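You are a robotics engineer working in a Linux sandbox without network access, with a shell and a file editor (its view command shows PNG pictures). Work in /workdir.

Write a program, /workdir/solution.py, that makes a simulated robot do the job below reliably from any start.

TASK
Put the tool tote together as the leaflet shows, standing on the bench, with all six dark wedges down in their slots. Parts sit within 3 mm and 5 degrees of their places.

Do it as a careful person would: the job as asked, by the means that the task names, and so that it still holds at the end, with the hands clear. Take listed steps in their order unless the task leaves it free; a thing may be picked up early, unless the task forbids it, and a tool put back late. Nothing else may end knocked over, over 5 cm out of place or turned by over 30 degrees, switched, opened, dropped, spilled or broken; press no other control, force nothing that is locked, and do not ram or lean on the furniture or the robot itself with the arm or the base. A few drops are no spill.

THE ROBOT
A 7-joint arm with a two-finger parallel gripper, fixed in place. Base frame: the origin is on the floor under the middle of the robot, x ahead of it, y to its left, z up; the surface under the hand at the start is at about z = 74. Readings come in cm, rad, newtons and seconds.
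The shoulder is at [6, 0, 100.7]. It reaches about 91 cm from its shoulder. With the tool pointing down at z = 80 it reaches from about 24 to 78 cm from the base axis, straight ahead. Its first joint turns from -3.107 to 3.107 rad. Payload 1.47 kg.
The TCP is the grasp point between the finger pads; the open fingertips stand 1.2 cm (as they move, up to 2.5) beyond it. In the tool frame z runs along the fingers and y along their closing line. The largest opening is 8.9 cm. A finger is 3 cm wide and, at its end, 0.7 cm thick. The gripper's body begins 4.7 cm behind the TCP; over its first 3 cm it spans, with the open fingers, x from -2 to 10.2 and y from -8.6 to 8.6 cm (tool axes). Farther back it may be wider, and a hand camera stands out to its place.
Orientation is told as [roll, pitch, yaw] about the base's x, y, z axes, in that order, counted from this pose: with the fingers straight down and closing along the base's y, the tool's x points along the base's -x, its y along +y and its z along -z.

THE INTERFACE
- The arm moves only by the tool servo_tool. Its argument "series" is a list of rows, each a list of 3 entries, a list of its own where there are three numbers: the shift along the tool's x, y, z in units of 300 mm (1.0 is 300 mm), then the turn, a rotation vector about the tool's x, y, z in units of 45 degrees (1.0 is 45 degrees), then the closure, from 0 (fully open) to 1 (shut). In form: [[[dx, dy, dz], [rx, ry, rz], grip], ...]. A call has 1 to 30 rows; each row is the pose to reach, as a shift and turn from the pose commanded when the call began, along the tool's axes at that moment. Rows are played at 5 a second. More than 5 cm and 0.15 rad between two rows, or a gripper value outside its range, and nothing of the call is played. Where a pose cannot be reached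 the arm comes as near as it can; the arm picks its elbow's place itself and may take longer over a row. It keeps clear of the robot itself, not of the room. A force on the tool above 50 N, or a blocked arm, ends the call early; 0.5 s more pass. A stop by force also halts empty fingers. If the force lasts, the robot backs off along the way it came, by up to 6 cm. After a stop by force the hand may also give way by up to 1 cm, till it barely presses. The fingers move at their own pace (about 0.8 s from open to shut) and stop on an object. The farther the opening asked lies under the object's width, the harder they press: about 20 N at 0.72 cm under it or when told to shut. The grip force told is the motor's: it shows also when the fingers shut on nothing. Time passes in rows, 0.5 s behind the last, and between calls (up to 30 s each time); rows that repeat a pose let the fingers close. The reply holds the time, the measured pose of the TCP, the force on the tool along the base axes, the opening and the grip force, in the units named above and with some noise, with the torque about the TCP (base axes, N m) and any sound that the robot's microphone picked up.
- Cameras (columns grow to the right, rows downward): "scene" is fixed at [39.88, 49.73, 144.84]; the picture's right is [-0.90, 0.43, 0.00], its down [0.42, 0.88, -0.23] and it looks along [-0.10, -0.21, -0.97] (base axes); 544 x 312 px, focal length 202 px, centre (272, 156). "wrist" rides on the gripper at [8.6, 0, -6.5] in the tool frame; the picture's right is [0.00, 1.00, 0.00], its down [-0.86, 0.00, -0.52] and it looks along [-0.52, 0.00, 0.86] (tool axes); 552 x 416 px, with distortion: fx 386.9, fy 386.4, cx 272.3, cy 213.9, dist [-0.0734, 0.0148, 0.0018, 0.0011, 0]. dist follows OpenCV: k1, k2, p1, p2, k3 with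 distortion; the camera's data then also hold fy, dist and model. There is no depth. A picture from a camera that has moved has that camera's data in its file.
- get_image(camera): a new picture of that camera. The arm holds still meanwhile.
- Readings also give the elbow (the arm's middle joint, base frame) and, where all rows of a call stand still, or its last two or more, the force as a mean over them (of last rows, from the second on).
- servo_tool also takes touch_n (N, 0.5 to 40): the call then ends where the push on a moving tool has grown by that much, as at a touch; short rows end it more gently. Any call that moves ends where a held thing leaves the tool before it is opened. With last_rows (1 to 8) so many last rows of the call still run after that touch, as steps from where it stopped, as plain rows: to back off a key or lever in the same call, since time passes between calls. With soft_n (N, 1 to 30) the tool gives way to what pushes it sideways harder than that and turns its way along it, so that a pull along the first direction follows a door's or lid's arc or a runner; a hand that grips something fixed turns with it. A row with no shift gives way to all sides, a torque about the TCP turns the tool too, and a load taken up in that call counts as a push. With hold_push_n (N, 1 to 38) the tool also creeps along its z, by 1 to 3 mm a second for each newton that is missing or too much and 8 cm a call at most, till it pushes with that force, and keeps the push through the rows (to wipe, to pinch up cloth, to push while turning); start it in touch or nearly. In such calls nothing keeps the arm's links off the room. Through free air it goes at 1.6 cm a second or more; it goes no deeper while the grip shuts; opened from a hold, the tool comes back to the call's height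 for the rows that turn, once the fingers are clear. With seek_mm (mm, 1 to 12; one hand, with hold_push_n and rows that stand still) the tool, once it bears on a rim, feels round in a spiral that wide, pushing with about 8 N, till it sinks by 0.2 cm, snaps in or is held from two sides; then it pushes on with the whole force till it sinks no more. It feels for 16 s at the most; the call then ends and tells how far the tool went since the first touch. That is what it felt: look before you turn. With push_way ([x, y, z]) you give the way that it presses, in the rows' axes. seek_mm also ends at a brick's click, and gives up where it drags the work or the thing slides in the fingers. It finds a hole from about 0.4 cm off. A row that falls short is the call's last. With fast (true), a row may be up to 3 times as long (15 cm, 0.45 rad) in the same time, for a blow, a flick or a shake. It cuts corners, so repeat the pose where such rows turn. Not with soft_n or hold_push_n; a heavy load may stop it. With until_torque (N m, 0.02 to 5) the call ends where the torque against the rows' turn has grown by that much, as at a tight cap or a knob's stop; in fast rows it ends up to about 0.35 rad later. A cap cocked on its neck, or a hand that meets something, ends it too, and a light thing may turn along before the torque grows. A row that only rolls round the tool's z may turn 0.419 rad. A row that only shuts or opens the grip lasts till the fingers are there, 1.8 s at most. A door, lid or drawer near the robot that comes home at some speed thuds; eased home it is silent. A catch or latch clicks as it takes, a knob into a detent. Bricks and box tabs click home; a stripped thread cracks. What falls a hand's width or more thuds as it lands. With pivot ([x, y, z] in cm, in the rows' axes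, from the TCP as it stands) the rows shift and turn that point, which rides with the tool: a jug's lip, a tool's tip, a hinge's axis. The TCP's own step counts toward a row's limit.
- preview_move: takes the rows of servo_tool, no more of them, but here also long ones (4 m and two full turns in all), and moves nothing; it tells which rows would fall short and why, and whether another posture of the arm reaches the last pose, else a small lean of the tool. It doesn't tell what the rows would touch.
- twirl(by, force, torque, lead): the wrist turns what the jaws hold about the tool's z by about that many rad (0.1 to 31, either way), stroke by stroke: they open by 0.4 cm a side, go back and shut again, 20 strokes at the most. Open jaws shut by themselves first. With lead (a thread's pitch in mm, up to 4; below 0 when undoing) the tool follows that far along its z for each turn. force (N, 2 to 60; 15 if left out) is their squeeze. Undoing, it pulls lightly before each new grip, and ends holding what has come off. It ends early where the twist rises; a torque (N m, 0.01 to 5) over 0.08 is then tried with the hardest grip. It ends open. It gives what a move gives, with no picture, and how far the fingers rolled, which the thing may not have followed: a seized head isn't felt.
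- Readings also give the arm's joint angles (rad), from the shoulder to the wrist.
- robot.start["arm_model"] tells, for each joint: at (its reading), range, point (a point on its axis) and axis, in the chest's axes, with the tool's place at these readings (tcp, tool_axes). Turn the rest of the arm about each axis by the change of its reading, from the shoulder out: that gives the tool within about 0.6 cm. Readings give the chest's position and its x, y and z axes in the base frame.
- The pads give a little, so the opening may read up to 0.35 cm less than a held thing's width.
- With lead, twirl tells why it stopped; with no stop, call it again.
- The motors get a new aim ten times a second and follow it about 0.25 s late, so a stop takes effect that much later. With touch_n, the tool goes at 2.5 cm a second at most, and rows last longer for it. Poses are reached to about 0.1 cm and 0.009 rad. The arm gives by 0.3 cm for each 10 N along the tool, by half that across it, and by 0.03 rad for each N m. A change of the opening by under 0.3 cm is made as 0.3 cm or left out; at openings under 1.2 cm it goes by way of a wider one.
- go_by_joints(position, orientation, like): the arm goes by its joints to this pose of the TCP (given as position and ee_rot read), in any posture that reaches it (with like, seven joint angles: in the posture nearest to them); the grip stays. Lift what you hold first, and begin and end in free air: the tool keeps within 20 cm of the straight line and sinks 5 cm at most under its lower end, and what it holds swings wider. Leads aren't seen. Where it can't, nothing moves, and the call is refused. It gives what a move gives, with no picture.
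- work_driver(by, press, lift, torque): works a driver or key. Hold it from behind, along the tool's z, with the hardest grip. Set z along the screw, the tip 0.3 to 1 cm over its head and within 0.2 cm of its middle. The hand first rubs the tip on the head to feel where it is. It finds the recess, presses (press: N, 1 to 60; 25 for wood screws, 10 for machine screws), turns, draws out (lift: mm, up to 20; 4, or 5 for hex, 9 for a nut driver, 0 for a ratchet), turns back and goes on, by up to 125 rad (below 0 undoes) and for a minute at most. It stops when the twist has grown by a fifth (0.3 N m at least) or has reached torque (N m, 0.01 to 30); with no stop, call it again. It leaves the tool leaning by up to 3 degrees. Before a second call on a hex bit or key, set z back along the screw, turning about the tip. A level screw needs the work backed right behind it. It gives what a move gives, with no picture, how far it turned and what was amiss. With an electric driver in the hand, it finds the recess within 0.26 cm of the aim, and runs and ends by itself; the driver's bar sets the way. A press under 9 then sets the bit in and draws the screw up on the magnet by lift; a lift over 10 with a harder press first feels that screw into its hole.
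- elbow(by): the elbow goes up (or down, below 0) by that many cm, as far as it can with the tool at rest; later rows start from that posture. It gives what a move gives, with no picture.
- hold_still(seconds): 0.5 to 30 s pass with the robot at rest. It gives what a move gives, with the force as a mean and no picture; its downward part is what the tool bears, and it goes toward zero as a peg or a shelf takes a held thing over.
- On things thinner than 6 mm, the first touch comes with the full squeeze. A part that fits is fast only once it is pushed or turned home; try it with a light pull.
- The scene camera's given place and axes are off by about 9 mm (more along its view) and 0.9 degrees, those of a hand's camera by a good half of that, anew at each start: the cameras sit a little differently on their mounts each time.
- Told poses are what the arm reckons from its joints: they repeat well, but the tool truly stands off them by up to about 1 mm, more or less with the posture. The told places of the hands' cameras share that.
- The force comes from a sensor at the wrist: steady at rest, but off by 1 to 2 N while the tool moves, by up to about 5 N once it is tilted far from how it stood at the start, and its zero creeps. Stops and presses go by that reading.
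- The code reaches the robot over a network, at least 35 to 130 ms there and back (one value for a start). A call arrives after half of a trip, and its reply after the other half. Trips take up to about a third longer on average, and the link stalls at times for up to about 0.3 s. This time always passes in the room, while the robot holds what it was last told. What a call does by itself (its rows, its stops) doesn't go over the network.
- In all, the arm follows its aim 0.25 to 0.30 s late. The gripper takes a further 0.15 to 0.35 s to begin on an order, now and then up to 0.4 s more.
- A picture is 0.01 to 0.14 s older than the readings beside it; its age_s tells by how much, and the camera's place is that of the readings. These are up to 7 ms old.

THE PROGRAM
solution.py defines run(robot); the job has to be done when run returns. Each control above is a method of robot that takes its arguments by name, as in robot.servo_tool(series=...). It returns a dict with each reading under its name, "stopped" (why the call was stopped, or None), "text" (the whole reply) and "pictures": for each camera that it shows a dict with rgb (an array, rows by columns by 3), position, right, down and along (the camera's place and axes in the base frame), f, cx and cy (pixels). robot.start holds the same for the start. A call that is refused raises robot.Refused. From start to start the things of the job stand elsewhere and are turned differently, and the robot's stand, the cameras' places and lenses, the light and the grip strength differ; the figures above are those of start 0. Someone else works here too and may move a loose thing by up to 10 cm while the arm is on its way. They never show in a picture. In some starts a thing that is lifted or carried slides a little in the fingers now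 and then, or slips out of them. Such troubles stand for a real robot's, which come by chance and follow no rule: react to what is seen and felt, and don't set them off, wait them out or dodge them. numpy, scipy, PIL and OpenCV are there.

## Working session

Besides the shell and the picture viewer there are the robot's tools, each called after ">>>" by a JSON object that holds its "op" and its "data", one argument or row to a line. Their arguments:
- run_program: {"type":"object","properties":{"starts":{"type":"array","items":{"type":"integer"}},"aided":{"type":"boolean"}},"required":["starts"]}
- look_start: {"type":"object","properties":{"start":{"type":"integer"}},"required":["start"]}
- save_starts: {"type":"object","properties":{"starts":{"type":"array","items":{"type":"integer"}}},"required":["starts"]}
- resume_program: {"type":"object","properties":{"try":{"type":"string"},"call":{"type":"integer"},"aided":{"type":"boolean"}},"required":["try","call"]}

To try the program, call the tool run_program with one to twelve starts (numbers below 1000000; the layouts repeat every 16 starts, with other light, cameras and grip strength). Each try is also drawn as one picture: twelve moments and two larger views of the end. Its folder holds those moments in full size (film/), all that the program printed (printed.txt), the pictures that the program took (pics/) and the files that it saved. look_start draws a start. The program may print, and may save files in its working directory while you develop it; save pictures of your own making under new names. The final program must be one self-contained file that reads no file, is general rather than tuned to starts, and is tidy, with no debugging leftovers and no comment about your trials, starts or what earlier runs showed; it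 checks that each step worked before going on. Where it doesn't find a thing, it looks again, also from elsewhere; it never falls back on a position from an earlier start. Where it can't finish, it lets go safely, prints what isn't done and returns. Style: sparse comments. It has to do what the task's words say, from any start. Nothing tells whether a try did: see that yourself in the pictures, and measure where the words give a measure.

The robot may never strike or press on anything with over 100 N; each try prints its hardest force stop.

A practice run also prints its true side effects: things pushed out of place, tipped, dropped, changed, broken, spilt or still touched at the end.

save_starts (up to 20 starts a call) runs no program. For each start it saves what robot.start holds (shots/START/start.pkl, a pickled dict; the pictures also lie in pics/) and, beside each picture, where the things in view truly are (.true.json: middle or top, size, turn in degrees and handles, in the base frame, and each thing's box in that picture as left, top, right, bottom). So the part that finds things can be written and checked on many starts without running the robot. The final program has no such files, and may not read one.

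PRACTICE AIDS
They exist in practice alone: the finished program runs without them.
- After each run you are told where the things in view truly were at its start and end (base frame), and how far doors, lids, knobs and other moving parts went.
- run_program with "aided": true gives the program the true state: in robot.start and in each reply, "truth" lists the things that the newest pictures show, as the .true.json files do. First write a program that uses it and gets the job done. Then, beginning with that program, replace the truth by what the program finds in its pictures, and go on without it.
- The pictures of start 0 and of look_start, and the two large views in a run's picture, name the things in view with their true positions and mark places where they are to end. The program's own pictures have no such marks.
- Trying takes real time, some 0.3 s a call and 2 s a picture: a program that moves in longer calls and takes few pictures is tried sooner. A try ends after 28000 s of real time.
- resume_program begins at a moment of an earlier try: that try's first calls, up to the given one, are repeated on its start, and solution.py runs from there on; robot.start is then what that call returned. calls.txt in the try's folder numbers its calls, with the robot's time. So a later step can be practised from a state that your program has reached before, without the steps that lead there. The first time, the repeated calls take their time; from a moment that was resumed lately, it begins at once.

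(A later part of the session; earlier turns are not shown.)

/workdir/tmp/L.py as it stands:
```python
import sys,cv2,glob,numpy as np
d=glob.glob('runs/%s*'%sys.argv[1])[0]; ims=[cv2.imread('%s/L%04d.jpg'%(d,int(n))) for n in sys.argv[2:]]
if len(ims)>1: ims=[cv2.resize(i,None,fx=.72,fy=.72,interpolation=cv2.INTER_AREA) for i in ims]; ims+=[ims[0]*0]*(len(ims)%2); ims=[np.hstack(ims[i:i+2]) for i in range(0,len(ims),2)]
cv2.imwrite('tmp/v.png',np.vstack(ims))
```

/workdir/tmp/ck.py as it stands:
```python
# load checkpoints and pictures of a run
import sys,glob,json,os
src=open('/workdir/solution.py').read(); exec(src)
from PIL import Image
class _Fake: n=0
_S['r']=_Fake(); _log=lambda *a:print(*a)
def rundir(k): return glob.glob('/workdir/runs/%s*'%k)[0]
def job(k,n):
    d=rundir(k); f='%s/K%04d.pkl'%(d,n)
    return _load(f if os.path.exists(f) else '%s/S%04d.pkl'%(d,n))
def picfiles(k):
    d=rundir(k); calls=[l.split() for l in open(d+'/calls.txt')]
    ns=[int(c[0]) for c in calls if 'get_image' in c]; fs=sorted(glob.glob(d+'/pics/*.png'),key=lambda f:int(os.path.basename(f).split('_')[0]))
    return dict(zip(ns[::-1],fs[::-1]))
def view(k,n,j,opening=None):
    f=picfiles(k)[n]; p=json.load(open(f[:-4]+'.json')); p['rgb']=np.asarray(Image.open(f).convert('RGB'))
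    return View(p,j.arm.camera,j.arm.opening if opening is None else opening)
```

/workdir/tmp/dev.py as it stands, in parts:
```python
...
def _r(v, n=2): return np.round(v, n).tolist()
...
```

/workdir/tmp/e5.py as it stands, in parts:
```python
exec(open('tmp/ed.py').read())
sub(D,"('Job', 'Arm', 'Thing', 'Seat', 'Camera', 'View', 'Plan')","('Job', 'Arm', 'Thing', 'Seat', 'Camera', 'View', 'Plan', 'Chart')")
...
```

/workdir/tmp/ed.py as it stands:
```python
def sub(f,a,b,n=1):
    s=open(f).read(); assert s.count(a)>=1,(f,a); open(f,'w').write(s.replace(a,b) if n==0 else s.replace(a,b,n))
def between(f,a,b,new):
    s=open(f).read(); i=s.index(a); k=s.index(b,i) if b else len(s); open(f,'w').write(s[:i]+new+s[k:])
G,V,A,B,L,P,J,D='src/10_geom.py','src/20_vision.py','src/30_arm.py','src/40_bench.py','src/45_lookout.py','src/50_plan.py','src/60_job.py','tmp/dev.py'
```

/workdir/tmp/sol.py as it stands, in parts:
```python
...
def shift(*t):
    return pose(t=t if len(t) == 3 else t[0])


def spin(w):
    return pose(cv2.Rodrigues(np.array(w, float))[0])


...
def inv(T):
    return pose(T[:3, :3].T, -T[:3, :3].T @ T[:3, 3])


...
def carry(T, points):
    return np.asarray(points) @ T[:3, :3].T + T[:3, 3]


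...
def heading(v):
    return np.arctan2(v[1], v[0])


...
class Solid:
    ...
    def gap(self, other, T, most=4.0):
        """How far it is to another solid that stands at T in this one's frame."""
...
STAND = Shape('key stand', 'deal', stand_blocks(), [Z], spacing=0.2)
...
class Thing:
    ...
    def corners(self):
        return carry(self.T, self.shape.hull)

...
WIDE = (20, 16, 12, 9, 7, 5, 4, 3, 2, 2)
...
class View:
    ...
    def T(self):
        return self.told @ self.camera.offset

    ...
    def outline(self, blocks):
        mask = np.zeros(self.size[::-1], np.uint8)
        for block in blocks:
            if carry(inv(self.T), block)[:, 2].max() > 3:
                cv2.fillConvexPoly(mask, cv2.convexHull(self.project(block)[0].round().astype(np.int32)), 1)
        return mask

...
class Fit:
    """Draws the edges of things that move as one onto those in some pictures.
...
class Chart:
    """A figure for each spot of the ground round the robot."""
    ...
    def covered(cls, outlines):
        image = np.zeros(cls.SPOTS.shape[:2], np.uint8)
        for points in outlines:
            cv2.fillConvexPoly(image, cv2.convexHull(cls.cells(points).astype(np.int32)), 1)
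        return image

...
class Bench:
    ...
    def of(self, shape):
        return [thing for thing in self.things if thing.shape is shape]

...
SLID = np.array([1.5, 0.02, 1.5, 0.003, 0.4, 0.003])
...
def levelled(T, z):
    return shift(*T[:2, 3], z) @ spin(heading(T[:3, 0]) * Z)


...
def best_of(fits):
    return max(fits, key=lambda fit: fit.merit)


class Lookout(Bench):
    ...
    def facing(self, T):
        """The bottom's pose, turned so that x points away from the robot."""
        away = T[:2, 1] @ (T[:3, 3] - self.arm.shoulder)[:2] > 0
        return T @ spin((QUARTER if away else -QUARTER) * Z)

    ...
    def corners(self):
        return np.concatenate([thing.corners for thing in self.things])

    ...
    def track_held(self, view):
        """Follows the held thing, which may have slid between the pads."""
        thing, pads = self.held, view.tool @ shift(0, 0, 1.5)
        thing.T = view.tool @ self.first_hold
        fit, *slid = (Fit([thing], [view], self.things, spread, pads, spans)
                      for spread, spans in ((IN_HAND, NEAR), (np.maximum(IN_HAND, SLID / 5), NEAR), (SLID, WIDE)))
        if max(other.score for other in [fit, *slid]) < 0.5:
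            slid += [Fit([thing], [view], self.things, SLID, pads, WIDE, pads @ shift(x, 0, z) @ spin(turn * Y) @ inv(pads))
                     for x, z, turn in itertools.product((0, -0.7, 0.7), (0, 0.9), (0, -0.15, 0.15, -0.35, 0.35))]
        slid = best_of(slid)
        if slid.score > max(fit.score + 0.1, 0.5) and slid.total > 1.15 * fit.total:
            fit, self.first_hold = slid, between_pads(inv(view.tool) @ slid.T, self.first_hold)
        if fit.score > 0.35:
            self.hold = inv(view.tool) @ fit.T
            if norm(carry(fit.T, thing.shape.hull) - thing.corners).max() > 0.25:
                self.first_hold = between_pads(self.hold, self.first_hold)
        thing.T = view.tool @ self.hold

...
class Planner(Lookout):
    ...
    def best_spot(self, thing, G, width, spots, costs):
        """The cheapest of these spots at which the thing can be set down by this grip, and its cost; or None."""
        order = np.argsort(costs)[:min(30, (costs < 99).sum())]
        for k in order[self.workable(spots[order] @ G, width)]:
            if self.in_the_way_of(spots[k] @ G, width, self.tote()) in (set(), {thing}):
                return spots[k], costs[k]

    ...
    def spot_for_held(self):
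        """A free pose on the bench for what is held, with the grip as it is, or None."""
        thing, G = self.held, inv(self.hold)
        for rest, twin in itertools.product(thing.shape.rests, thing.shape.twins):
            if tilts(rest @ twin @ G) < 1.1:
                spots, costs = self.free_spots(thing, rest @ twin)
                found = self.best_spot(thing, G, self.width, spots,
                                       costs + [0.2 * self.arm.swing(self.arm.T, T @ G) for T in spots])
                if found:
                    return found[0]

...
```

```bash
cd /workdir && export OMP_NUM_THREADS=1 && cat > tmp/e6.py <<'EOF'
exec(open('tmp/ed.py').read())
between(L,"        if max(other.score for other in [fit, *slid]) < 0.5:","        slid = best_of(slid)","""        if max(other.score for other in [fit, *slid]) < 0.55:
            slid += [Fit([thing], [view], self.things, SLID, pads, WIDE[2:],
                         shift(-sag * Z) @ pads @ spin(turn * Y) @ inv(pads))
                     for sag in np.linspace(0, min(2.4, 0.4 * thing.shape.radius), 4)
                     for turn in (0, -0.15, 0.15, -0.35, 0.35)]
""")
sub(P,"""        thing, G = self.held, inv(self.hold)
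        for rest, twin in itertools.product(thing.shape.rests, thing.shape.twins):
""","""        thing, G, below = self.held, inv(self.hold), levelled(self.held.T, self.level)
        if (thing.T[2, 2] > 0.99 and Chart(Chart.covered([self.outline]))(below[:3, 3])
                and all(thing.shape.gap(other.shape, inv(below) @ other.T, 0.6) > 0.5
                        for other in self.things if other is not thing)
                and self.best_spot(thing, G, self.width, below[None], np.zeros(1))):
            return below
        for rest, twin in itertools.product(thing.shape.rests, thing.shape.twins):
""")
EOF
python3 tmp/e6.py && ./dev.sh "MAX_TROUBLE=7" && cat > tmp/a10.py <<'EOF'
exec(open('tmp/ck.py').read())
j=job('024_start208',169); v=view('024_start208',169,j); t=j.held; h=j.hold; j.track_held(v); print(_r((j.hold@inv(h))[:3,3]), _r(t.corners[:,2].min()-j.level)); print(j.spot_for_held(), t.T)
# outline check
for k in range(200,210):
    d=rundir('024_start%d'%k); n=int(sorted(glob.glob(d+'/S*.pkl'))[0][-8:-4]); j=job('024_start%d'%k,n); s=j.of(STAND)[0]
    F=j.facing(s.T) if 0 else shift(s.T[:3,3])@spin(heading(j.square[:,0])*Z)
    if F[:2,1]@(F[:2,3]-j.arm.shoulder[:2])<0: F=F@spin(np.pi*Z)
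    o=carry(inv(F),np.c_[j.outline[:,:2],j.outline[:,0]*0+74]); print(k%16,'along',_r(o[:,0].min(),0),_r(o[:,0].max(),0),'ahead',_r(o[:,1].min(),0),_r(o[:,1].max(),0))
EOF
python3 tmp/a10.py; cat dev.sh build.sh
```

```text
[-0.79, -0.01, 2.74] 1.99
[[-0.59066813 -0.80691459  0.         61.3217921 ]
 [ 0.80691459 -0.59066813  0.         21.28486603]
 [ 0.          0.          1.         73.83930391]
 [ 0.          0.          0.          1.        ]] [[-5.90662314e-01 -8.06616823e-01  2.20755890e-02  6.13217921e+01]
 [ 8.06906644e-01 -5.90281822e-01  2.16572942e-02  2.12848660e+01]
 [-4.43831899e-03  3.06050870e-02  9.99521701e-01  7.60492227e+01]
 [ 0.00000000e+00  0.00000000e+00  0.00000000e+00  1.00000000e+00]]
8 along -38.0 42.0 ahead -2.0 57.0
9 along -31.0 39.0 ahead -2.0 59.0
10 along -35.0 46.0 ahead -3.0 59.0
11 along -32.0 48.0 ahead -6.0 60.0
12 along -37.0 48.0 ahead -6.0 59.0
13 along -38.0 46.0 ahead -2.0 56.0
14 along -36.0 34.0 ahead -4.0 54.0
15 along -37.0 42.0 ahead -6.0 55.0
0 along -33.0 42.0 ahead -2.0 58.0
1 along -36.0 41.0 ahead -6.0 57.0
#!/bin/bash
# dev.sh "python config"
cd /workdir; sed "s|^#DEVCONF|$1|" tmp/dev.py > tmp/dev_built.py; ./build.sh tmp/dev_built.py; python3 -c "import ast;ast.parse(open('solution.py').read())"
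#!/bin/bash
cd /workdir; cat src/[1-9]*.py > solution.py; cp solution.py tmp/sol.py
for f in "$@"; do cat $f >> solution.py; done
```

```bash
cd /workdir && export OMP_NUM_THREADS=1 && cp tmp/sol.py tmp/sol_run25.py && (nohup python3 tmp/t11.py 0 56 > tmp/o11.txt 2>&1 &) ; sleep 1
```

```text
(no output)
```

>>> {"op": "run_program", "data": {
  "starts": [210,211,212,213,214,215,216,217,218,219,220,221]
}}

```text
start 210: the program ran to its end; ended at 1767 s after 969 calls; force stops 0; side effects: none; picture: runs/025_start210/film.png
truly, at the start (base frame, cm): tote bottom middle [45.6, 49.3, 76.0], turned 129.0 degrees; tote end middle [31.6, 62.6, 82.2], turned -58.0 degrees; tote end middle [65.7, 28.5, 82.2], turned 149.0 degrees; grooved side middle [24.5, 71.0, 76.7], turned 46.0 degrees; grooved side middle [72.3, 22.2, 76.7], turned 60.0 degrees; tote divider middle [17.0, 49.8, 76.0], turned 161.0 degrees; tote divider middle [78.3, 4.9, 76.0], turned -125.0 degrees; handle bar middle [41.5, 34.1, 74.8], turned -31.0 degrees; tusk wedge middle [25.3, 64.6, 76.1], turned 127.0 degrees; tusk wedge middle [29.2, 47.3, 76.1], turned -89.0 degrees; tusk wedge middle [57.5, 33.2, 76.1], turned -151.0 degrees; tusk wedge middle [25.0, 54.5, 76.1], turned 25.0 degrees; tusk wedge middle [64.2, 39.0, 76.1], turned -61.0 degrees; tusk wedge middle [54.6, 16.5, 76.1], turned -71.0 degrees; key stand middle [32.7, 29.9, 75.4], turned -45.0 degrees
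truly, at the end (base frame, cm): tote bottom middle [46.4, 48.0, 76.0], turned 139.0 degrees; tote end middle [38.2, 55.1, 82.2], turned -40.0 degrees; tote end middle [54.5, 41.0, 82.2], turned 140.0 degrees; grooved side middle [42.8, 43.7, 79.3], turned -41.0 degrees; grooved side middle [50.0, 52.2, 79.3], turned 139.0 degrees; tote divider middle [43.8, 50.2, 80.0], turned -130.0 degrees; tote divider middle [49.0, 45.8, 80.0], turned -130.0 degrees; handle bar middle [46.4, 48.0, 88.2], turned -41.0 degrees; tusk wedge middle [37.2, 55.9, 88.9], turned 140.0 degrees; leaflet middle [70.5, 60.1, 87.3], turned -51.0 degrees; key stand middle [32.7, 29.9, 75.4], turned -45.0 degrees
Trying again: the wedge does not enter.
The tote is assembled.
seated 13 cpu 228

start 211: the program ran to its end; ended at 1732 s after 928 calls; force stops 0; side effects: none; picture: runs/025_start211/film.png
truly, at the start (base frame, cm): tote bottom middle [51.1, 37.4, 76.0], turned 141.0 degrees; tote end middle [33.2, 58.0, 82.2], turned -35.0 degrees; tote end middle [67.0, 22.7, 82.2], turned 121.0 degrees; grooved side middle [24.2, 63.6, 76.7], turned 40.0 degrees; grooved side middle [75.0, 18.4, 76.7], turned 62.0 degrees; tote divider middle [9.9, 45.3, 76.0], turned 137.0 degrees; tote divider middle [47.0, 27.3, 76.0], turned -42.0 degrees; handle bar middle [37.8, 25.2, 74.8], turned -46.0 degrees; tusk wedge middle [39.3, 51.6, 76.1], turned 106.0 degrees; tusk wedge middle [54.1, 12.5, 76.1], turned -50.0 degrees; tusk wedge middle [29.6, 40.3, 76.1], turned -92.0 degrees; tusk wedge middle [36.4, 48.2, 76.1], turned 16.0 degrees; tusk wedge middle [31.0, 45.6, 76.1], turned 69.0 degrees; tusk wedge middle [47.2, 8.9, 76.1], turned -70.0 degrees; key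 stand middle [32.7, 22.8, 75.4], turned -45.0 degrees
truly, at the end (base frame, cm): tote bottom middle [50.8, 37.6, 76.0], turned 140.0 degrees; tote end middle [42.4, 44.4, 82.2], turned -39.0 degrees; tote end middle [59.0, 30.7, 82.2], turned 140.0 degrees; grooved side middle [47.2, 33.2, 79.3], turned -40.0 degrees; grooved side middle [54.3, 41.9, 79.3], turned 140.0 degrees; tote divider middle [48.2, 39.7, 80.0], turned 51.0 degrees; tote divider middle [53.4, 35.4, 80.0], turned -129.0 degrees; handle bar middle [50.7, 37.6, 88.2], turned -40.0 degrees; tusk wedge middle [41.4, 45.3, 88.9], turned -39.0 degrees; tusk wedge middle [39.7, 43.3, 77.9], turned -39.0 degrees; tusk wedge middle [43.1, 47.3, 77.9], turned 141.0 degrees; leaflet middle [62.9, 55.1, 87.3], turned -44.0 degrees; key stand middle [32.7, 22.8, 75.4], turned -45.0 degrees
Trying again: the fingers met something.
Trying again: things have moved.
The tote is assembled.
seated 13 cpu 243

start 212: the program ran to its end; ended at 2740 s after 1520 calls; force stops 0; side effects: none; picture: runs/025_start212/film.png
truly, at the start (base frame, cm): tote bottom middle [43.8, 39.4, 76.0], turned -65.0 degrees; tote end middle [30.3, 53.0, 82.2], turned -47.0 degrees; tote end middle [67.0, 20.7, 82.2], turned 131.0 degrees; grooved side middle [25.3, 57.3, 76.7], turned 58.0 degrees; grooved side middle [74.0, 17.6, 76.7], turned 43.0 degrees; tote divider middle [9.0, 47.8, 76.0], turned 63.0 degrees; tote divider middle [55.0, 10.8, 76.0], turned -137.0 degrees; handle bar middle [28.1, 29.2, 74.8], turned 141.0 degrees; tusk wedge middle [13.1, 32.5, 76.1], turned 177.0 degrees; tusk wedge middle [17.6, 44.2, 76.1], turned 76.0 degrees; tusk wedge middle [30.7, 34.4,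 76.1], turned 61.0 degrees; tusk wedge middle [35.6, 29.7, 76.1], turned 93.0 degrees; tusk wedge middle [45.8, 19.4, 76.1], turned -152.0 degrees; tusk wedge middle [47.8, 0.9, 76.1], turned -156.0 degrees; key stand middle [29.1, 19.2, 75.4], turned -45.0 degrees
truly, at the end (base frame, cm): tote bottom middle [55.4, 37.7, 76.0], turned -77.0 degrees; tote end middle [52.9, 48.2, 82.2], turned -78.0 degrees; tote end middle [57.9, 27.3, 82.2], turned 103.0 degrees; grooved side middle [49.9, 36.5, 79.3], turned -77.0 degrees; grooved side middle [60.9, 39.0, 79.3], turned 103.0 degrees; tote divider middle [32.0, 53.1, 76.0], turned 15.0 degrees; tote divider middle [56.2, 34.4, 80.0], turned -167.0 degrees; handle bar middle [29.0, 28.9, 74.8], turned 135.0 degrees; tusk wedge middle [13.1, 32.5, 76.1], turned 177.0 degrees; tusk wedge middle [50.1, 48.9, 77.9], turned 102.0 degrees; tusk wedge middle [32.0, 33.7, 75.1], turned 61.0 degrees; tusk wedge middle [55.1, 50.1, 77.9], turned 104.0 degrees; leaflet middle [63.7, 60.0, 87.3], turned -37.0 degrees; key stand middle [30.0, 18.2, 75.4], turned -45.0 degrees
Trying again: the side does not enter.
Trying again: the side sticks.
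Trying again: things have moved.
Trying again: the side has slid in the fingers.
Trying again: the side does not enter.
Trying again: the divider sticks.
Trying again: the tote has moved.
Trying again: a bottom is not to be seen.
seated 9 cpu 386

start 213: the program ran to its end; ended at 1501 s after 801 calls; force stops 0; side effects: none; picture: runs/025_start213/film.png
truly, at the start (base frame, cm): tote bottom middle [46.0, 29.0, 76.0], turned -45.0 degrees; tote end middle [31.3, 47.1, 82.2], turned -57.0 degrees; tote end middle [62.0, 17.2, 82.2], turned 143.0 degrees; grooved side middle [22.0, 49.2, 76.7], turned 48.0 degrees; grooved side middle [74.8, 16.2, 76.7], turned 44.0 degrees; tote divider middle [17.9, 52.4, 76.0], turned 59.0 degrees; tote divider middle [63.0, -4.2, 76.0], turned 30.0 degrees; handle bar middle [37.3, 18.5, 74.8], turned -47.0 degrees; tusk wedge middle [31.0, 38.0, 76.1], turned 1.0 degrees; tusk wedge middle [45.9, 39.3, 76.1], turned 51.0 degrees; tusk wedge middle [58.4, 34.9, 76.1], turned 145.0 degrees; tusk wedge middle [15.4, 37.5, 76.1], turned 146.0 degrees; tusk wedge middle [45.9, 17.2, 76.1], turned 92.0 degrees; tusk wedge middle [54.2, 1.4, 76.1], turned -127.0 degrees; key stand middle [32.7, 15.7, 75.4], turned -45.0 degrees
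truly, at the end (base frame, cm): tote bottom middle [45.7, 28.9, 76.0], turned -45.0 degrees; tote end middle [38.0, 36.5, 82.2], turned -45.0 degrees; tote end middle [53.4, 21.3, 82.2], turned 135.0 degrees; grooved side middle [41.6, 25.0, 79.3], turned -45.0 degrees; grooved side middle [49.5, 33.0, 79.3], turned 135.0 degrees; tote divider middle [43.2, 31.4, 80.0], turned 45.0 degrees; tote divider middle [48.0, 26.6, 80.0], turned 45.0 degrees; handle bar middle [45.7, 28.9, 88.2], turned -44.0 degrees; tusk wedge middle [35.3, 35.6, 77.9], turned -45.0 degrees; tusk wedge middle [38.9, 39.3, 77.9], turned -45.0 degrees; tusk wedge middle [37.0, 37.4, 88.9], turned 136.0 degrees; key stand middle [32.7, 15.7, 75.4], turned -45.0 degrees; leaflet middle [63.3, 54.5, 87.3], turned -44.0 degrees
Trying again: things have moved.
Trying again: stopped on the way.
The tote is assembled.
seated 13 cpu 207

start 214: the program ran to its end; ended at 1748 s after 765 calls; force stops 0; side effects: none; picture: runs/025_start214/film.png
truly, at the start (base frame, cm): tote bottom middle [47.2, 5.7, 76.0], turned -91.0 degrees; tote end middle [55.4, 27.7, 82.2], turned -77.0 degrees; tote end middle [56.8, -15.5, 82.2], turned 96.0 degrees; grooved side middle [49.3, 35.7, 76.7], turned 1.0 degrees; grooved side middle [38.9, -29.5, 76.7], turned -9.0 degrees; tote divider middle [56.3, 3.4, 76.0], turned 82.0 degrees; tote divider middle [71.4, -31.3, 76.0], turned 35.0 degrees; handle bar middle [36.8, -0.7, 74.8], turned -90.0 degrees; tusk wedge middle [31.8, 33.1, 76.1], turned 127.0 degrees; tusk wedge middle [24.6, -2.7, 76.1], turned 43.0 degrees; tusk wedge middle [58.7, 12.5, 76.1], turned -35.0 degrees; tusk wedge middle [39.1, 24.6, 76.1],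 turned 142.0 degrees; tusk wedge middle [32.4, 27.1, 76.1], turned 64.0 degrees; tusk wedge middle [41.0, -15.1, 76.1], turned 135.0 degrees; key stand middle [29.2, 3.0, 75.4], turned -90.0 degrees
truly, at the end (base frame, cm): tote bottom middle [42.8, 23.2, 76.0], turned -127.0 degrees; tote end middle [49.3, 31.9, 82.2], turned -128.0 degrees; tote end middle [36.4, 14.6, 82.2], turned 54.0 degrees; grooved side middle [47.3, 19.9, 79.4], turned 53.0 degrees; grooved side middle [38.4, 26.7, 78.7], turned -127.0 degrees; tote divider middle [40.8, 20.5, 80.0], turned -37.0 degrees; tote divider middle [46.0, 27.5, 80.0], turned -180.0 degrees; handle bar middle [28.3, -6.3, 74.8], turned -88.0 degrees; tusk wedge middle [56.0, -29.5, 76.1], turned -90.0 degrees; tusk wedge middle [37.7, 12.0, 77.9], turned -127.0 degrees; tusk wedge middle [26.0, 29.0, 76.1], turned -180.0 degrees; tusk wedge middle [33.5, 15.1, 78.0], turned 54.0 degrees; leaflet middle [74.4, 13.3, 87.3], turned -91.0 degrees; key stand middle [25.0, 3.1, 75.4], turned -88.0 degrees
Trying again: the fingers met something.
Trying again: the side has slid in the fingers.
Trying again: the tote has moved.
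Trying again: a bottom is not to be seen.
Trying again: a bottom is not to be seen.
seated 9 cpu 283

start 215: the program ran to its end; ended at 1602 s after 599 calls; force stops 0; side effects: none; picture: runs/025_start215/film.png
truly, at the start (base frame, cm): tote bottom middle [49.3, 42.3, 76.0], turned -49.0 degrees; tote end middle [24.8, 57.6, 82.2], turned -38.0 degrees; tote end middle [70.0, 31.8, 82.2], turned 139.0 degrees; grooved side middle [28.4, 69.8, 76.7], turned 44.0 degrees; grooved side middle [74.2, 26.5, 76.7], turned 57.0 degrees; tote divider middle [35.4, 43.4, 76.0], turned -40.0 degrees; tote divider middle [60.2, 17.7, 76.0], turned -69.0 degrees; handle bar middle [32.9, 31.8, 74.8], turned -46.0 degrees; tusk wedge middle [26.6, 44.2, 76.1], turned -58.0 degrees; tusk wedge middle [19.6, 44.8, 76.1], turned 128.0 degrees; tusk wedge middle [9.8, 57.5, 76.1], turned -118.0 degrees; tusk wedge middle [46.9, 30.6, 76.1], turned 16.0 degrees; tusk wedge middle [40.2, 33.4, 76.1], turned -48.0 degrees; tusk wedge middle [49.8, 15.6, 76.1], turned 12.0 degrees
truly, at the end (base frame, cm): tote bottom middle [47.9, 44.1, 76.0], turned -50.0 degrees; tote end middle [40.9, 52.2, 82.2], turned -50.0 degrees; tote end middle [55.0, 35.8, 82.2], turned 129.0 degrees; grooved side middle [28.4, 69.8, 76.7], turned 44.0 degrees; grooved side middle [74.2, 26.5, 76.7], turned 57.0 degrees; tote divider middle [9.3, 50.1, 76.0], turned 165.0 degrees; tote divider middle [60.2, 17.7, 76.0], turned -69.0 degrees; handle bar middle [32.9, 31.8, 74.8], turned -46.0 degrees; tusk wedge middle [38.1, 51.6, 77.9], turned -50.0 degrees; tusk wedge middle [42.0, 54.9, 77.9], turned 130.0 degrees; tusk wedge middle [9.8, 57.5, 76.1], turned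 -118.0 degrees; tusk wedge middle [57.0, 12.1, 74.6], turned -135.0 degrees; tusk wedge middle [53.8, 33.2, 77.9], turned 129.0 degrees; tusk wedge middle [58.6, 36.0, 80.0], turned -51.0 degrees; leaflet middle [60.5, 58.3, 87.3], turned -45.0 degrees; key stand middle [29.1, 26.3, 75.4], turned -45.0 degrees
Trying again: the tote has moved.
Trying again: a wedge is not to be seen.
Trying again: a wedge is not to be seen.
seated 4 cpu 436

start 216: the program ran to its end; ended at 1447 s after 572 calls; force stops 0; side effects: none; picture: runs/025_start216/film.png
truly, at the start (base frame, cm): tote bottom middle [51.7, 41.2, 76.0], turned 110.0 degrees; tote end middle [36.0, 53.1, 82.2], turned -47.0 degrees; tote end middle [72.7, 21.8, 82.2], turned 135.0 degrees; grooved side middle [33.9, 59.7, 76.7], turned 50.0 degrees; grooved side middle [72.3, 13.2, 76.7], turned 43.0 degrees; tote divider middle [28.3, 61.6, 76.0], turned -154.0 degrees; tote divider middle [70.6, 0.0, 76.0], turned -88.0 degrees; handle bar middle [46.4, 24.8, 74.8], turned -50.0 degrees; tusk wedge middle [55.1, 9.4, 76.1], turned -169.0 degrees; tusk wedge middle [61.8, 12.3, 76.1], turned -22.0 degrees; tusk wedge middle [30.8, 41.4, 76.1], turned -43.0 degrees; tusk wedge middle [60.4, 19.1, 76.1], turned -146.0 degrees; tusk wedge middle [57.4, 4.0, 76.1], turned -135.0 degrees; tusk wedge middle [74.0, 8.1, 76.1], turned 73.0 degrees; key stand middle [39.7, 22.8, 75.4], turned -45.0 degrees
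truly, at the end (base frame, cm): tote bottom middle [50.6, 41.4, 76.0], turned 95.0 degrees; tote end middle [49.7, 52.2, 82.2], turned -84.0 degrees; tote end middle [51.4, 30.7, 82.2], turned 95.0 degrees; grooved side middle [33.9, 59.7, 76.7], turned 50.0 degrees; grooved side middle [72.3, 13.2, 76.7], turned 43.0 degrees; tote divider middle [28.3, 61.6, 76.0], turned -154.0 degrees; handle bar middle [45.5, 26.0, 74.8], turned -45.0 degrees; tusk wedge middle [62.0, 31.4, 74.6], turned -50.0 degrees; tusk wedge middle [64.4, 26.0, 74.6], turned 134.0 degrees; key stand middle [39.7, 22.8, 75.4], turned -45.0 degrees; leaflet middle [77.5, 49.4, 87.3], turned -40.0 degrees
Trying again: the tote has moved.
Trying again: the tote has moved.
Trying again: the tote has moved.
Trying again: the tote has moved.
Trying again: a bottom is not to be seen.
seated 1 cpu 345

start 217: the program ran to its end; ended at 2050 s after 998 calls; force stops 0; side effects: none; picture: runs/025_start217/film.png
truly, at the start (base frame, cm): tote bottom middle [53.1, -9.2, 76.0], turned 117.0 degrees; tote end middle [51.0, 15.3, 82.2], turned -89.0 degrees; tote end middle [51.0, -30.4, 82.2], turned 108.0 degrees; grooved side middle [38.1, 23.0, 76.7], turned -4.0 degrees; grooved side middle [54.0, -39.4, 76.7], turned -1.0 degrees; tote divider middle [47.5, 9.4, 76.0], turned 14.0 degrees; tote divider middle [50.8, -43.9, 76.0], turned 16.0 degrees; handle bar middle [38.6, -20.0, 74.8], turned -91.0 degrees; tusk wedge middle [32.8, 15.0, 76.1], turned -46.0 degrees; tusk wedge middle [39.1, 9.6, 76.1], turned 137.0 degrees; tusk wedge middle [28.5, -35.9, 76.1], turned 124.0 degrees; tusk wedge middle [34.1, -18.4, 76.1], turned -144.0 degrees; tusk wedge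 middle [34.3, 10.5, 76.1], turned 82.0 degrees; tusk wedge middle [35.5, -44.8, 76.1], turned -35.0 degrees; key stand middle [29.2, -7.0, 75.4], turned -90.0 degrees; leaflet middle [77.9, -10.4, 87.3], turned -91.0 degrees
truly, at the end (base frame, cm): tote bottom middle [53.7, -11.7, 76.0], turned 107.0 degrees; tote end middle [50.6, -1.3, 82.2], turned -73.0 degrees; tote end middle [56.9, -22.0, 82.2], turned 107.0 degrees; grooved side middle [59.1, -10.0, 79.3], turned 107.0 degrees; grooved side middle [48.4, -13.4, 79.3], turned -73.0 degrees; tote divider middle [52.8, -8.4, 80.0], turned -163.0 degrees; tote divider middle [54.7, -14.9, 80.0], turned 17.0 degrees; handle bar middle [53.5, -11.0, 88.2], turned 107.0 degrees; tusk wedge middle [45.7, 5.0, 74.6], turned 113.0 degrees; tusk wedge middle [54.9, -24.0, 77.9], turned 107.0 degrees; tusk wedge middle [34.7, -36.1, 74.6], turned 113.0 degrees; tusk wedge middle [59.8, -22.5, 77.9], turned -73.0 degrees; leaflet middle [77.9, -10.4, 87.3], turned -91.0 degrees
Trying again: the tote has moved.
Trying again: the tote has moved.
Trying again: the wedge slipped out.
Trying again: the handle bar slipped out.
Not in place: handle bar, wedge, wedge
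seated 10 cpu 304

start 218: the program ran to its end; ended at 2523 s after 1194 calls; force stops 0; side effects: pressed on rack with the arm or base; picture: runs/025_start218/film.png
truly, at the start (base frame, cm): tote bottom middle [39.9, 39.6, 76.0], turned -37.0 degrees; tote end middle [27.4, 57.5, 82.2], turned -15.0 degrees; tote end middle [59.8, 31.9, 82.2], turned 143.0 degrees; grooved side middle [28.2, 71.8, 76.7], turned 33.0 degrees; grooved side middle [57.4, 16.5, 76.7], turned 34.0 degrees; tote divider middle [13.6, 60.6, 76.0], turned -28.0 degrees; handle bar middle [29.5, 35.5, 74.8], turned -45.0 degrees; tusk wedge middle [41.0, 11.7, 76.1], turned 127.0 degrees; tusk wedge middle [54.3, 42.1, 76.1], turned -14.0 degrees; tusk wedge middle [38.7, 15.5, 76.1], turned -136.0 degrees; key stand middle [25.6, 29.9, 75.4], turned -45.0 degrees
truly, at the end (base frame, cm): tote bottom middle [39.5, 40.0, 76.0], turned -38.0 degrees; tote end middle [31.1, 46.7, 82.2], turned -38.0 degrees; tote end middle [48.0, 33.3, 82.2], turned 142.0 degrees; grooved side middle [36.1, 35.6, 79.3], turned -38.0 degrees; grooved side middle [43.0, 44.4, 79.3], turned 142.0 degrees; tote divider middle [36.9, 42.1, 80.0], turned 52.0 degrees; tote divider middle [42.3, 37.9, 80.0], turned 52.0 degrees; handle bar middle [39.6, 40.0, 88.2], turned -39.0 degrees; tusk wedge middle [49.0, 32.4, 88.9], turned 141.0 degrees; tusk wedge middle [30.1, 47.5, 88.9], turned -38.0 degrees; key stand middle [25.6, 29.9, 75.4], turned -45.0 degrees; leaflet middle [59.7, 62.0, 87.3], turned -40.0 degrees
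Trying again: the wedge slipped out.
Trying again: the side slipped out.
Trying again: the side slipped out.
Trying again: stopped on the way.
Trying again: the wedge slipped out.
The tote is assembled.
seated 13 cpu 393

start 219: the program ran to its end; ended at 1487 s after 799 calls; force stops 0; side effects: none; picture: runs/025_start219/film.png
truly, at the start (base frame, cm): tote bottom middle [41.5, 33.1, 76.0], turned -48.0 degrees; tote end middle [32.5, 58.5, 82.2], turned -51.0 degrees; tote end middle [58.9, 22.2, 82.2], turned 121.0 degrees; grooved side middle [27.2, 61.8, 76.7], turned 44.0 degrees; grooved side middle [66.1, 15.3, 76.7], turned 56.0 degrees; tote divider middle [16.8, 41.3, 76.0], turned 2.0 degrees; tote divider middle [79.0, 8.4, 76.0], turned 115.0 degrees; handle bar middle [34.3, 24.9, 74.8], turned -43.0 degrees; tusk wedge middle [25.8, 16.3, 76.1], turned 106.0 degrees; tusk wedge middle [45.9, 49.2, 76.1], turned 161.0 degrees; tusk wedge middle [47.8, 12.0, 76.1], turned 39.0 degrees; tusk wedge middle [42.2, 45.1, 76.1], turned -154.0 degrees; tusk wedge middle [50.9, 7.7, 76.1], turned -90.0 degrees; tusk wedge middle [21.8, 20.3, 76.1], turned 82.0 degrees; key stand middle [29.1, 19.2, 75.4], turned -45.0 degrees
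truly, at the end (base frame, cm): tote bottom middle [41.2, 33.1, 76.0], turned -48.0 degrees; tote end middle [33.9, 41.1, 82.2], turned -48.0 degrees; tote end middle [48.4, 25.0, 82.2], turned 132.0 degrees; grooved side middle [37.0, 29.3, 79.3], turned -48.0 degrees; grooved side middle [45.4, 36.8, 79.3], turned 132.0 degrees; tote divider middle [38.9, 35.6, 80.0], turned 42.0 degrees; tote divider middle [43.5, 30.6, 80.0], turned -138.0 degrees; handle bar middle [41.2, 33.1, 88.2], turned -48.0 degrees; tusk wedge middle [33.0, 42.1, 88.9], turned 132.0 degrees; tusk wedge middle [31.1, 40.3, 77.9], turned 132.0 degrees; tusk wedge middle [34.9, 43.8, 77.9], turned -48.0 degrees; tusk wedge middle [49.3, 24.1, 88.9], turned 132.0 degrees; key stand middle [29.1, 19.2, 75.4], turned -45.0 degrees; leaflet middle [60.9, 58.4, 87.3], turned -46.0 degrees
The tote is assembled.
seated 13 cpu 216

start 220: the program ran to its end; ended at 1342 s after 756 calls; force stops 0; side effects: none; picture: runs/025_start220/film.png
truly, at the start (base frame, cm): tote bottom middle [44.9, 37.1, 76.0], turned 123.0 degrees; tote end middle [25.6, 51.9, 82.2], turned -51.0 degrees; tote end middle [55.5, 13.3, 82.2], turned 125.0 degrees; grooved side middle [21.8, 54.9, 76.7], turned 45.0 degrees; grooved side middle [64.1, 10.9, 76.7], turned 43.0 degrees; tote divider middle [21.8, 64.0, 76.0], turned -135.0 degrees; tote divider middle [74.2, 2.4, 76.0], turned 180.0 degrees; handle bar middle [34.0, 30.9, 74.8], turned -52.0 degrees; tusk wedge middle [14.3, 38.6, 76.1], turned -133.0 degrees; tusk wedge middle [24.0, 17.5, 76.1], turned 175.0 degrees; tusk wedge middle [44.4, 15.3, 76.1], turned 126.0 degrees; tusk wedge middle [45.0, 1.4, 76.1], turned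 143.0 degrees; tusk wedge middle [66.3, 19.5, 76.1], turned -77.0 degrees; tusk wedge middle [51.0, 0.6, 76.1], turned -144.0 degrees; key stand middle [29.1, 19.2, 75.4], turned -45.0 degrees; leaflet middle [55.6, 58.6, 87.3], turned -37.0 degrees
truly, at the end (base frame, cm): tote bottom middle [44.9, 36.8, 76.0], turned 123.0 degrees; tote end middle [39.0, 45.9, 82.2], turned -56.0 degrees; tote end middle [50.7, 27.7, 82.2], turned 123.0 degrees; grooved side middle [49.6, 39.9, 79.3], turned 123.0 degrees; grooved side middle [40.1, 33.8, 79.3], turned -57.0 degrees; tote divider middle [43.0, 39.7, 80.0], turned -147.0 degrees; tote divider middle [46.7, 33.9, 80.0], turned -147.0 degrees; handle bar middle [45.3, 36.2, 88.2], turned -57.0 degrees; tusk wedge middle [36.1, 45.6, 77.9], turned -56.0 degrees; tusk wedge middle [24.0, 17.5, 76.1], turned 175.0 degrees; tusk wedge middle [45.0, 1.4, 76.1], turned 143.0 degrees; tusk wedge middle [40.5, 48.4, 77.9], turned -57.0 degrees; leaflet middle [55.6, 58.6, 87.3], turned -37.0 degrees; key stand middle [29.1, 19.2, 75.4], turned -45.0 degrees
Not in place: handle bar, wedge, wedge
seated 10 cpu 212

start 221: the program ran to its end; ended at 1516 s after 828 calls; force stops 0; side effects: none; picture: runs/025_start221/film.png
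truly, at the start (base frame, cm): tote bottom middle [47.1, 32.6, 76.0], turned 134.0 degrees; tote end middle [32.1, 47.3, 82.2], turned -56.0 degrees; tote end middle [62.6, 21.7, 82.2], turned 123.0 degrees; grooved side middle [21.8, 59.8, 76.7], turned 64.0 degrees; grooved side middle [70.0, 18.3, 76.7], turned 42.0 degrees; tote divider middle [15.8, 40.7, 76.0], turned 134.0 degrees; tote divider middle [79.4, 11.5, 76.0], turned -8.0 degrees; handle bar middle [34.1, 24.2, 74.8], turned -45.0 degrees; tusk wedge middle [12.8, 37.0, 76.1], turned 73.0 degrees; tusk wedge middle [47.5, 10.7, 76.1], turned -26.0 degrees; tusk wedge middle [56.4, 11.4, 76.1], turned -75.0 degrees; tusk wedge middle [57.0, 35.0, 76.1], turned -83.0 degrees; tusk wedge middle [41.3, 26.5, 76.1], turned 30.0 degrees; tusk wedge middle [30.6, 35.5, 76.1], turned 113.0 degrees; key stand middle [29.1, 19.2, 75.4], turned -45.0 degrees; leaflet middle [57.5, 55.9, 87.3], turned -48.0 degrees
truly, at the end (base frame, cm): tote bottom middle [46.8, 32.5, 76.0], turned 134.0 degrees; tote end middle [39.3, 40.3, 82.2], turned -46.0 degrees; tote end middle [54.3, 24.8, 82.2], turned 134.0 degrees; grooved side middle [42.8, 28.6, 79.3], turned -46.0 degrees; grooved side middle [50.9, 36.4, 79.3], turned 134.0 degrees; tote divider middle [44.5, 35.0, 80.0], turned -136.0 degrees; tote divider middle [49.2, 30.1, 80.0], turned -136.0 degrees; handle bar middle [46.8, 32.6, 88.2], turned -46.0 degrees; tusk wedge middle [38.4, 41.3, 88.9], turned 134.0 degrees; tusk wedge middle [40.3, 43.1, 77.9], turned -46.0 degrees; leaflet middle [57.5, 55.9, 87.3], turned -48.0 degrees; key stand middle [29.1, 19.2, 75.4], turned -45.0 degrees
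The tote is assembled.
seated 13 cpu 219
```

```bash
cd /workdir; cat tmp/o11.txt | cut -c1-190; grep -n -E "push|check" runs/025_start220/log.txt | tail -8 | cut -c1-160; grep -A14 -m1 " push " runs/025_start220/log.txt | cut -c1-200
```

```text
0 0 None FAIL 38 
7 1 wedge r2 gap 2.0 dist 54 ok 28 MOVE sid t0.3>0.3; MOVE wed t0.6>1.0
14 2 side r2 gap 0.6 dist 58 ok 47 MOVE sid t0.0>0.0 y; MOVE sid t1.0>0.5 x; MOVE sid t1.0>0.5
5 3 divider r1 gap 9.0 dist 50 ok 75 MOVE div t0.5>1.0 x; MOVE div t0.8>0.8
12 4 handle bar r1 gap 0.2 dist 45 FAIL 480 !no clear way.; !no clear way.; !no clear way.; !no clear way.
3 5 wedge r3 gap 1.4 dist 57 ok 27 MOVE wed t0.4>1.0
10 6 wedge r2 gap 1.3 dist 56 ok 31 MOVE sid t0.3>0.3; MOVE div t0.5>0.3; MOVE wed t0.5>1.0
1 7 end r4 gap 0.1 dist 61 FAIL 31 MOVE sid t0.0>0.0; MOVE sid t0.0>0.0; MOVE sid t0.0>0.0; MOVE sid t0.0>0.0; MOVE sid t0.0>0.0; MOVE sid t0.0>0.0; MOVE sid t0.0>0.0; MOVE sid t0.0>0.0
8 8 wedge r3 gap 1.2 dist 57 ok 36 MOVE wed t0.5>0.5 y; MOVE wed t0.3>0.9
15 9 side r1 gap 0.6 dist 45 ok 64 MOVE sid t0.2>0.0 y; MOVE sid t0.5>1.0 x; MOVE sid t0.8>0.8
6 10 divider r1 gap 1.9 dist 55 ok 46 MOVE div t0.3>0.3; MOVE div t0.5>1.0 x; MOVE div t0.8>0.8
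13 11 handle bar r1 gap 0.2 dist 49 FAIL 302 !no clear way.; !no clear way.; !no clear way.; !no clear way.
4 12 wedge r3 gap 0.7 dist 45 ok 37 MOVE wed t0.6>0.7
11 13 wedge r4 gap 1.1 dist 50 ok 54 MOVE div t0.3>0.3; MOVE wed t0.1>0.1; MOVE wed t1.0>0.5 y; MOVE wed t0.9>0.7
2 14 end r1 gap 2.7 dist 78 ok 26 MOVE wed t0.0>0.0; MOVE end t0.3>0.3 y; MOVE end t0.5>1.0
9 15 wedge r4 gap 1.5 dist 34 ok 45 MOVE wed t0.1>0.1; MOVE wed t1.0>0.5 y; MOVE wed t0.5>1.0
0 16 side r2 gap 0.4 dist 66 ok 103 MOVE sid t0.0>0.0 y; MOVE sid t0.5>1.0 x; MOVE sid t0.0>0.0 x; MOVE sid t1.0>0.5
7 17 divider r1 gap 0.3 dist 52 FAIL 142 MDRAG divider; MOVE wed t0.0>0.0; MOVE wed t0.0>0.0; MOVE wed t0.0>0.0; MOVE wed t0.0>0.0; MOVE wed t0.0>0.0; MOVE wed t0.0>0.0; MOVE wed t0.0>0.0; M
14 18 handle bar r1 gap 0.4 dist 44 ok 72 MOVE han t0.5>1.0 x; MOVE han t1.0>0.5
5 19 wedge r3 gap 0.9 dist 57 ok 65 MDRAG wedge; MOVE wed t0.2>1.0
12 20 wedge r4 gap 0.9 dist 52 ok 98 MDRAG wedge; MDRAG wedge; MDRAG wedge; MDRAG wedge; MDRAG wedge; MOVE wed t0.0>0.0; MOVE wed t1.0>0.5 y; MOVE wed t0.5>1.0
3 21 end r2 gap 2.9 dist 53 ok 12 MOVE wed t0.0>0.0; MOVE wed t0.0>0.0; MOVE end t0.5>1.0
10 22 wedge r4 gap 4.6 dist 41 ok 62 MOVE sid t0.3>0.3; MOVE div t0.5>0.3; MOVE wed t0.0>0.0; MOVE wed t1.0>0.5 y; MOVE wed t0.5>1.0
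1 23 side r1 gap 1.2 dist 71 ok 56 MOVE sid t0.5>1.0 x; MOVE sid t1.0>0.5
8 24 divider r1 gap 0.1 dist 66 FAIL 112 !no drag.; !no drag.; !no drag.; !no drag.
15 25 handle bar r1 gap 0.2 dist 60 FAIL 425 !no clear way.; !no clear way.; !no clear way.; !no clear way.
6 26 wedge r4 gap 9.0 dist 49 ok 28 MOVE wed t0.0>0.0; MOVE wed t1.0>0.5 y; MOVE wed t0.5>1.0
13 27 wedge r1 gap 5.4 dist 47 ok 35 MOVE div t0.0>0.0; MOVE div t0.3>0.3; MOVE wed t0.0>0.0 x; MOVE wed t0.9>0.7; !no clear way.; !no clear way.; !no clear way.
4 28 end r3 gap 0.4 dist 59 FAIL 19 !no clear way.; !no clear way.; !no clear way.; !no clear way.
11 29 wedge r4 gap 0.9 dist 48 ok 31 MOVE div t0.3>0.3; MOVE wed t0.3>0.3; MOVE wed t1.0>0.5 y; MOVE wed t0.9>0.7
2 30 side r1 gap 9.0 dist 66 ok 46 MOVE sid t0.3>0.3; MOVE sid t0.0>0.0 y; MOVE sid t0.5>1.0 x; MOVE sid t1.0>0.5
9 31 divider r1 gap 8.5 dist 62 ok 30 MOVE div t0.0>0.0 y; MOVE div t0.5>1.0 x; MOVE div t0.8>0.8
0 32 handle bar r1 gap 0.4 dist 69 ok 91 MDRAG handle bar; MOVE han t0.5>1.0 x; MOVE han t0.8>0.8
7 33 wedge r4 gap 1.0 dist 59 ok 29 MOVE wed t0.3>0.3; MOVE wed t1.0>0.5 y; MOVE wed t0.9>0.7
14 34 wedge r1 gap 1.4 dist 43 ok 31 MDRAG wedge; MOVE wed t0.0>0.0 x; MOVE wed t0.5>1.0
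5 35 end r1 gap 1.5 dist 60 ok 7 MOVE wed t0.0>0.0; MOVE end t0.5>1.0
12 36 wedge r2 gap 0.6 dist 45 ok 19 MOVE wed t0.1>0.5 y; MOVE wed t0.6>0.7
3 37 side r1 gap 9.0 dist 68 ok 31 MOVE sid t0.5>1.0 x; MOVE sid t1.0>0.5
10 38 divider r1 gap 1.5 dist 55 ok 49 MOVE div t0.5>0.3; MOVE div t0.8>0.8 x; MOVE div t0.8>0.8
1 39 handle bar r1 gap 0.2 dist 67 FAIL 125 !no clear way.; !no clear way.; !no clear way.; !no clear way.
8 40 wedge r3 gap 6.4 dist 61 ok 15 MOVE wed t0.3>0.9
15 41 wedge r3 gap 0.5 dist 55 ok 26 MOVE div t0.5>0.3; MOVE div t0.3>0.3; MDRAG wedge; MOVE wed t0.3>1.0
6 42 end r1 gap 1.0 dist 48 ok 9 MOVE wed t0.0>0.0; MOVE end t0.5>1.0
13 43 wedge r3 gap 8.4 dist 41 ok 19 MOVE div t0.0>0.0; MOVE div t0.3>0.3; MOVE wed t0.6>0.7
4 44 side r2 gap 2.0 dist 56 ok 33 MOVE sid t0.0>0.0 y; MOVE sid t0.5>1.0 x; MOVE sid t0.8>0.8
11 45 divider r1 gap 0.7 dist 40 ok 57 MOVE div t0.3>0.3; MDRAG divider; MDRAG divider; MOVE div t0.5>1.0 x; MOVE div t0.8>0.8
2 46 handle bar r1 gap 0.2 dist 64 FAIL 234 !no drag.; !no drag.; !no drag.; !no drag.
9 47 wedge r1 gap 2.6 dist 35 ok 36 MDRAG wedge; MOVE wed t0.0>0.0 x; MOVE wed t0.5>1.0
0 48 wedge r1 gap 2.2 dist 67 ok 41 MOVE wed t0.1>0.1 x; MOVE wed t0.9>0.7
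7 49 end r1 gap 2.5 dist 58 ok 10 MOVE end t0.6>1.0
14 50 wedge r4 gap 2.5 dist 48 ok 42 MOVE wed t0.1>0.1; MOVE wed t1.0>0.5 y; MOVE wed t0.9>0.7
5 51 side r1 gap 0.5 dist 62 FAIL 61 !no clear way.; !no clear way.; !no clear way.; !no clear way.
12 52 divider r1 gap 9.0 dist 61 ok 28 MOVE div t0.5>1.0 x; MOVE div t0.8>0.8
3 53 handle bar r1 gap 0.2 dist 54 FAIL 145 !no clear way.; !no clear way.; !no clear way.; !no clear way.
10 54 wedge r2 gap 1.1 dist 48 ok 50 MDRAG wedge; MOVE wed t0.3>0.1 y; MOVE wed t0.2>1.0
1 55 wedge r4 gap 0.6 dist 58 ok 45 MOVE div t0.3>0.3; MOVE wed t0.4>0.4; MOVE wed t1.0>0.5 y; MOVE wed t0.9>0.7
360: 720 push 0.48
364: 727 check False False [0.44, 0.19, -0.12] [-0.0, 0.017, 0.012]
366: 728 push 0.47
371: 738 check False False [0.44, 0.21, -0.16] [-0.003, 0.012, 0.01]
373: 739 push 0.47
377: 746 check False False [0.45, 0.19, -0.15] [-0.003, 0.011, 0.012]
379: 747 push 0.48
383: 754 check False False [0.46, 0.23, -0.18] [-0.004, 0.007, 0.005]
 580 push 3.05
 584 look  bar left 3.01 tote 0.74/184 [44.81, 36.85, 73.94] [0.0, -0.0] 
 587 look  bar left -0.31 tote 0.76/309 [44.81, 36.83, 73.94] [0.0, -0.0] 
 588 look  bar left -0.31 tote 0.76/290 [44.81, 36.83, 73.93] [0.0, 0.0] 
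 588 check False False [0.22, 0.23, -0.19] [0.017, -0.005, -0.008]
 589 == next handle bar done 10 clock 1113.4 cpu 161
 589 push 0.31
 593 look  bar left 0.31 tote 0.78/321 [44.83, 36.81, 73.93] [0.0, 0.0] 
 596 look  bar left 0.01 tote 0.76/365 [44.83, 36.81, 73.92] [0.0, 0.0] 
 597 look  bar left 0.00 tote 0.77/355 [44.84, 36.8, 73.92] [0.0, 0.0] 
 597 check False False [-0.73, 0.33, -0.26] [0.023, -0.0, 0.0]
 598 == next handle bar done 10 clock 1127.8 cpu 163
 598 push 0.69
 602 look  bar left 0.57 tote 0.78/267 [44.82, 36.78, 73.94] [0.0, 0.0] 
 605 look  bar left -0.29 tote 0.78/309 [44.81, 36.8, 73.93] [0.0, 0.0] 
```

```bash
cd /workdir && grep -B12 -m1 " push " runs/025_start220/log.txt | cut -c1-220; python3 tmp/L.py 025_start220 580 584 587 596
```

```text
 556 look held 0.84/87 d[-0.0, 0.02, -0.01] r[0.0, -0.004, 0.001] left 4.27 miss [[-0.0, 0.6, 0.3]] rot [-0.0, -0.0, 0.002] tote 0.75/538 [44.83, 36.9, 73.92] [-0.0, -0.0] 
 558 look held 0.86/85 d[0.01, 0.02, -0.01] r[0.0, -0.004, 0.001] left 4.21 miss [[-0.0, 0.4, -0.5]] rot [-0.001, -0.0, 0.001] tote 0.76/559 [44.81, 36.92, 73.94] [-0.0, 0.0] 
 560 look held 0.74/88 d[-0.03, 0.02, -0.01] r[0.0, -0.004, 0.001] left 4.26 miss [[-0.0, 0.7, -0.1]] rot [0.001, -0.004, 0.003] tote 0.78/559 [44.83, 36.9, 73.95] [-0.0, -0.0] 
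 562 look held 0.77/89 d[-0.02, 0.02, -0.0] r[0.0, -0.004, 0.001] left 4.31 miss [[-0.0, -0.2, 0.4]] rot [0.002, -0.006, -0.002] tote 0.75/560 [44.81, 36.89, 73.93] [0.0, -0.0] 
 563   force [-0.29, -0.93, 0.6] [0.13, -0.12, 0.02]
 570   creep True steps 7 of 0.71 F [0.3, 0.3, 0.2, 0.2, 0.2, 0.3, 0.1, 0.2]
 571 look held 0.79/73 d[0.01, 0.02, -0.01] r[0.0, -0.003, 0.001] left 3.52 miss [[-0.0, -0.0, 0.7]] rot [0.002, -0.007, -0.0] tote 0.80/515 [44.82, 36.88, 73.94] [-0.0, 0.0] 
 572   force [-0.09, -1.01, 0.33] [0.1, -0.08, 0.04]
 577   creep True steps 5 of 0.52 F [0.1, 0.2, 0.2, 0.4, 0.2, 0.2]
 580 look  bar left 3.05 tote 0.82/517 [44.83, 36.87, 73.93] [-0.0, 0.0] 
 580 check False False [-3.14, -0.0, -0.0] [0.001, -0.001, 0.001]
 580 == next handle bar done 10 clock 1094.0 cpu 159
 580 push 3.05
```

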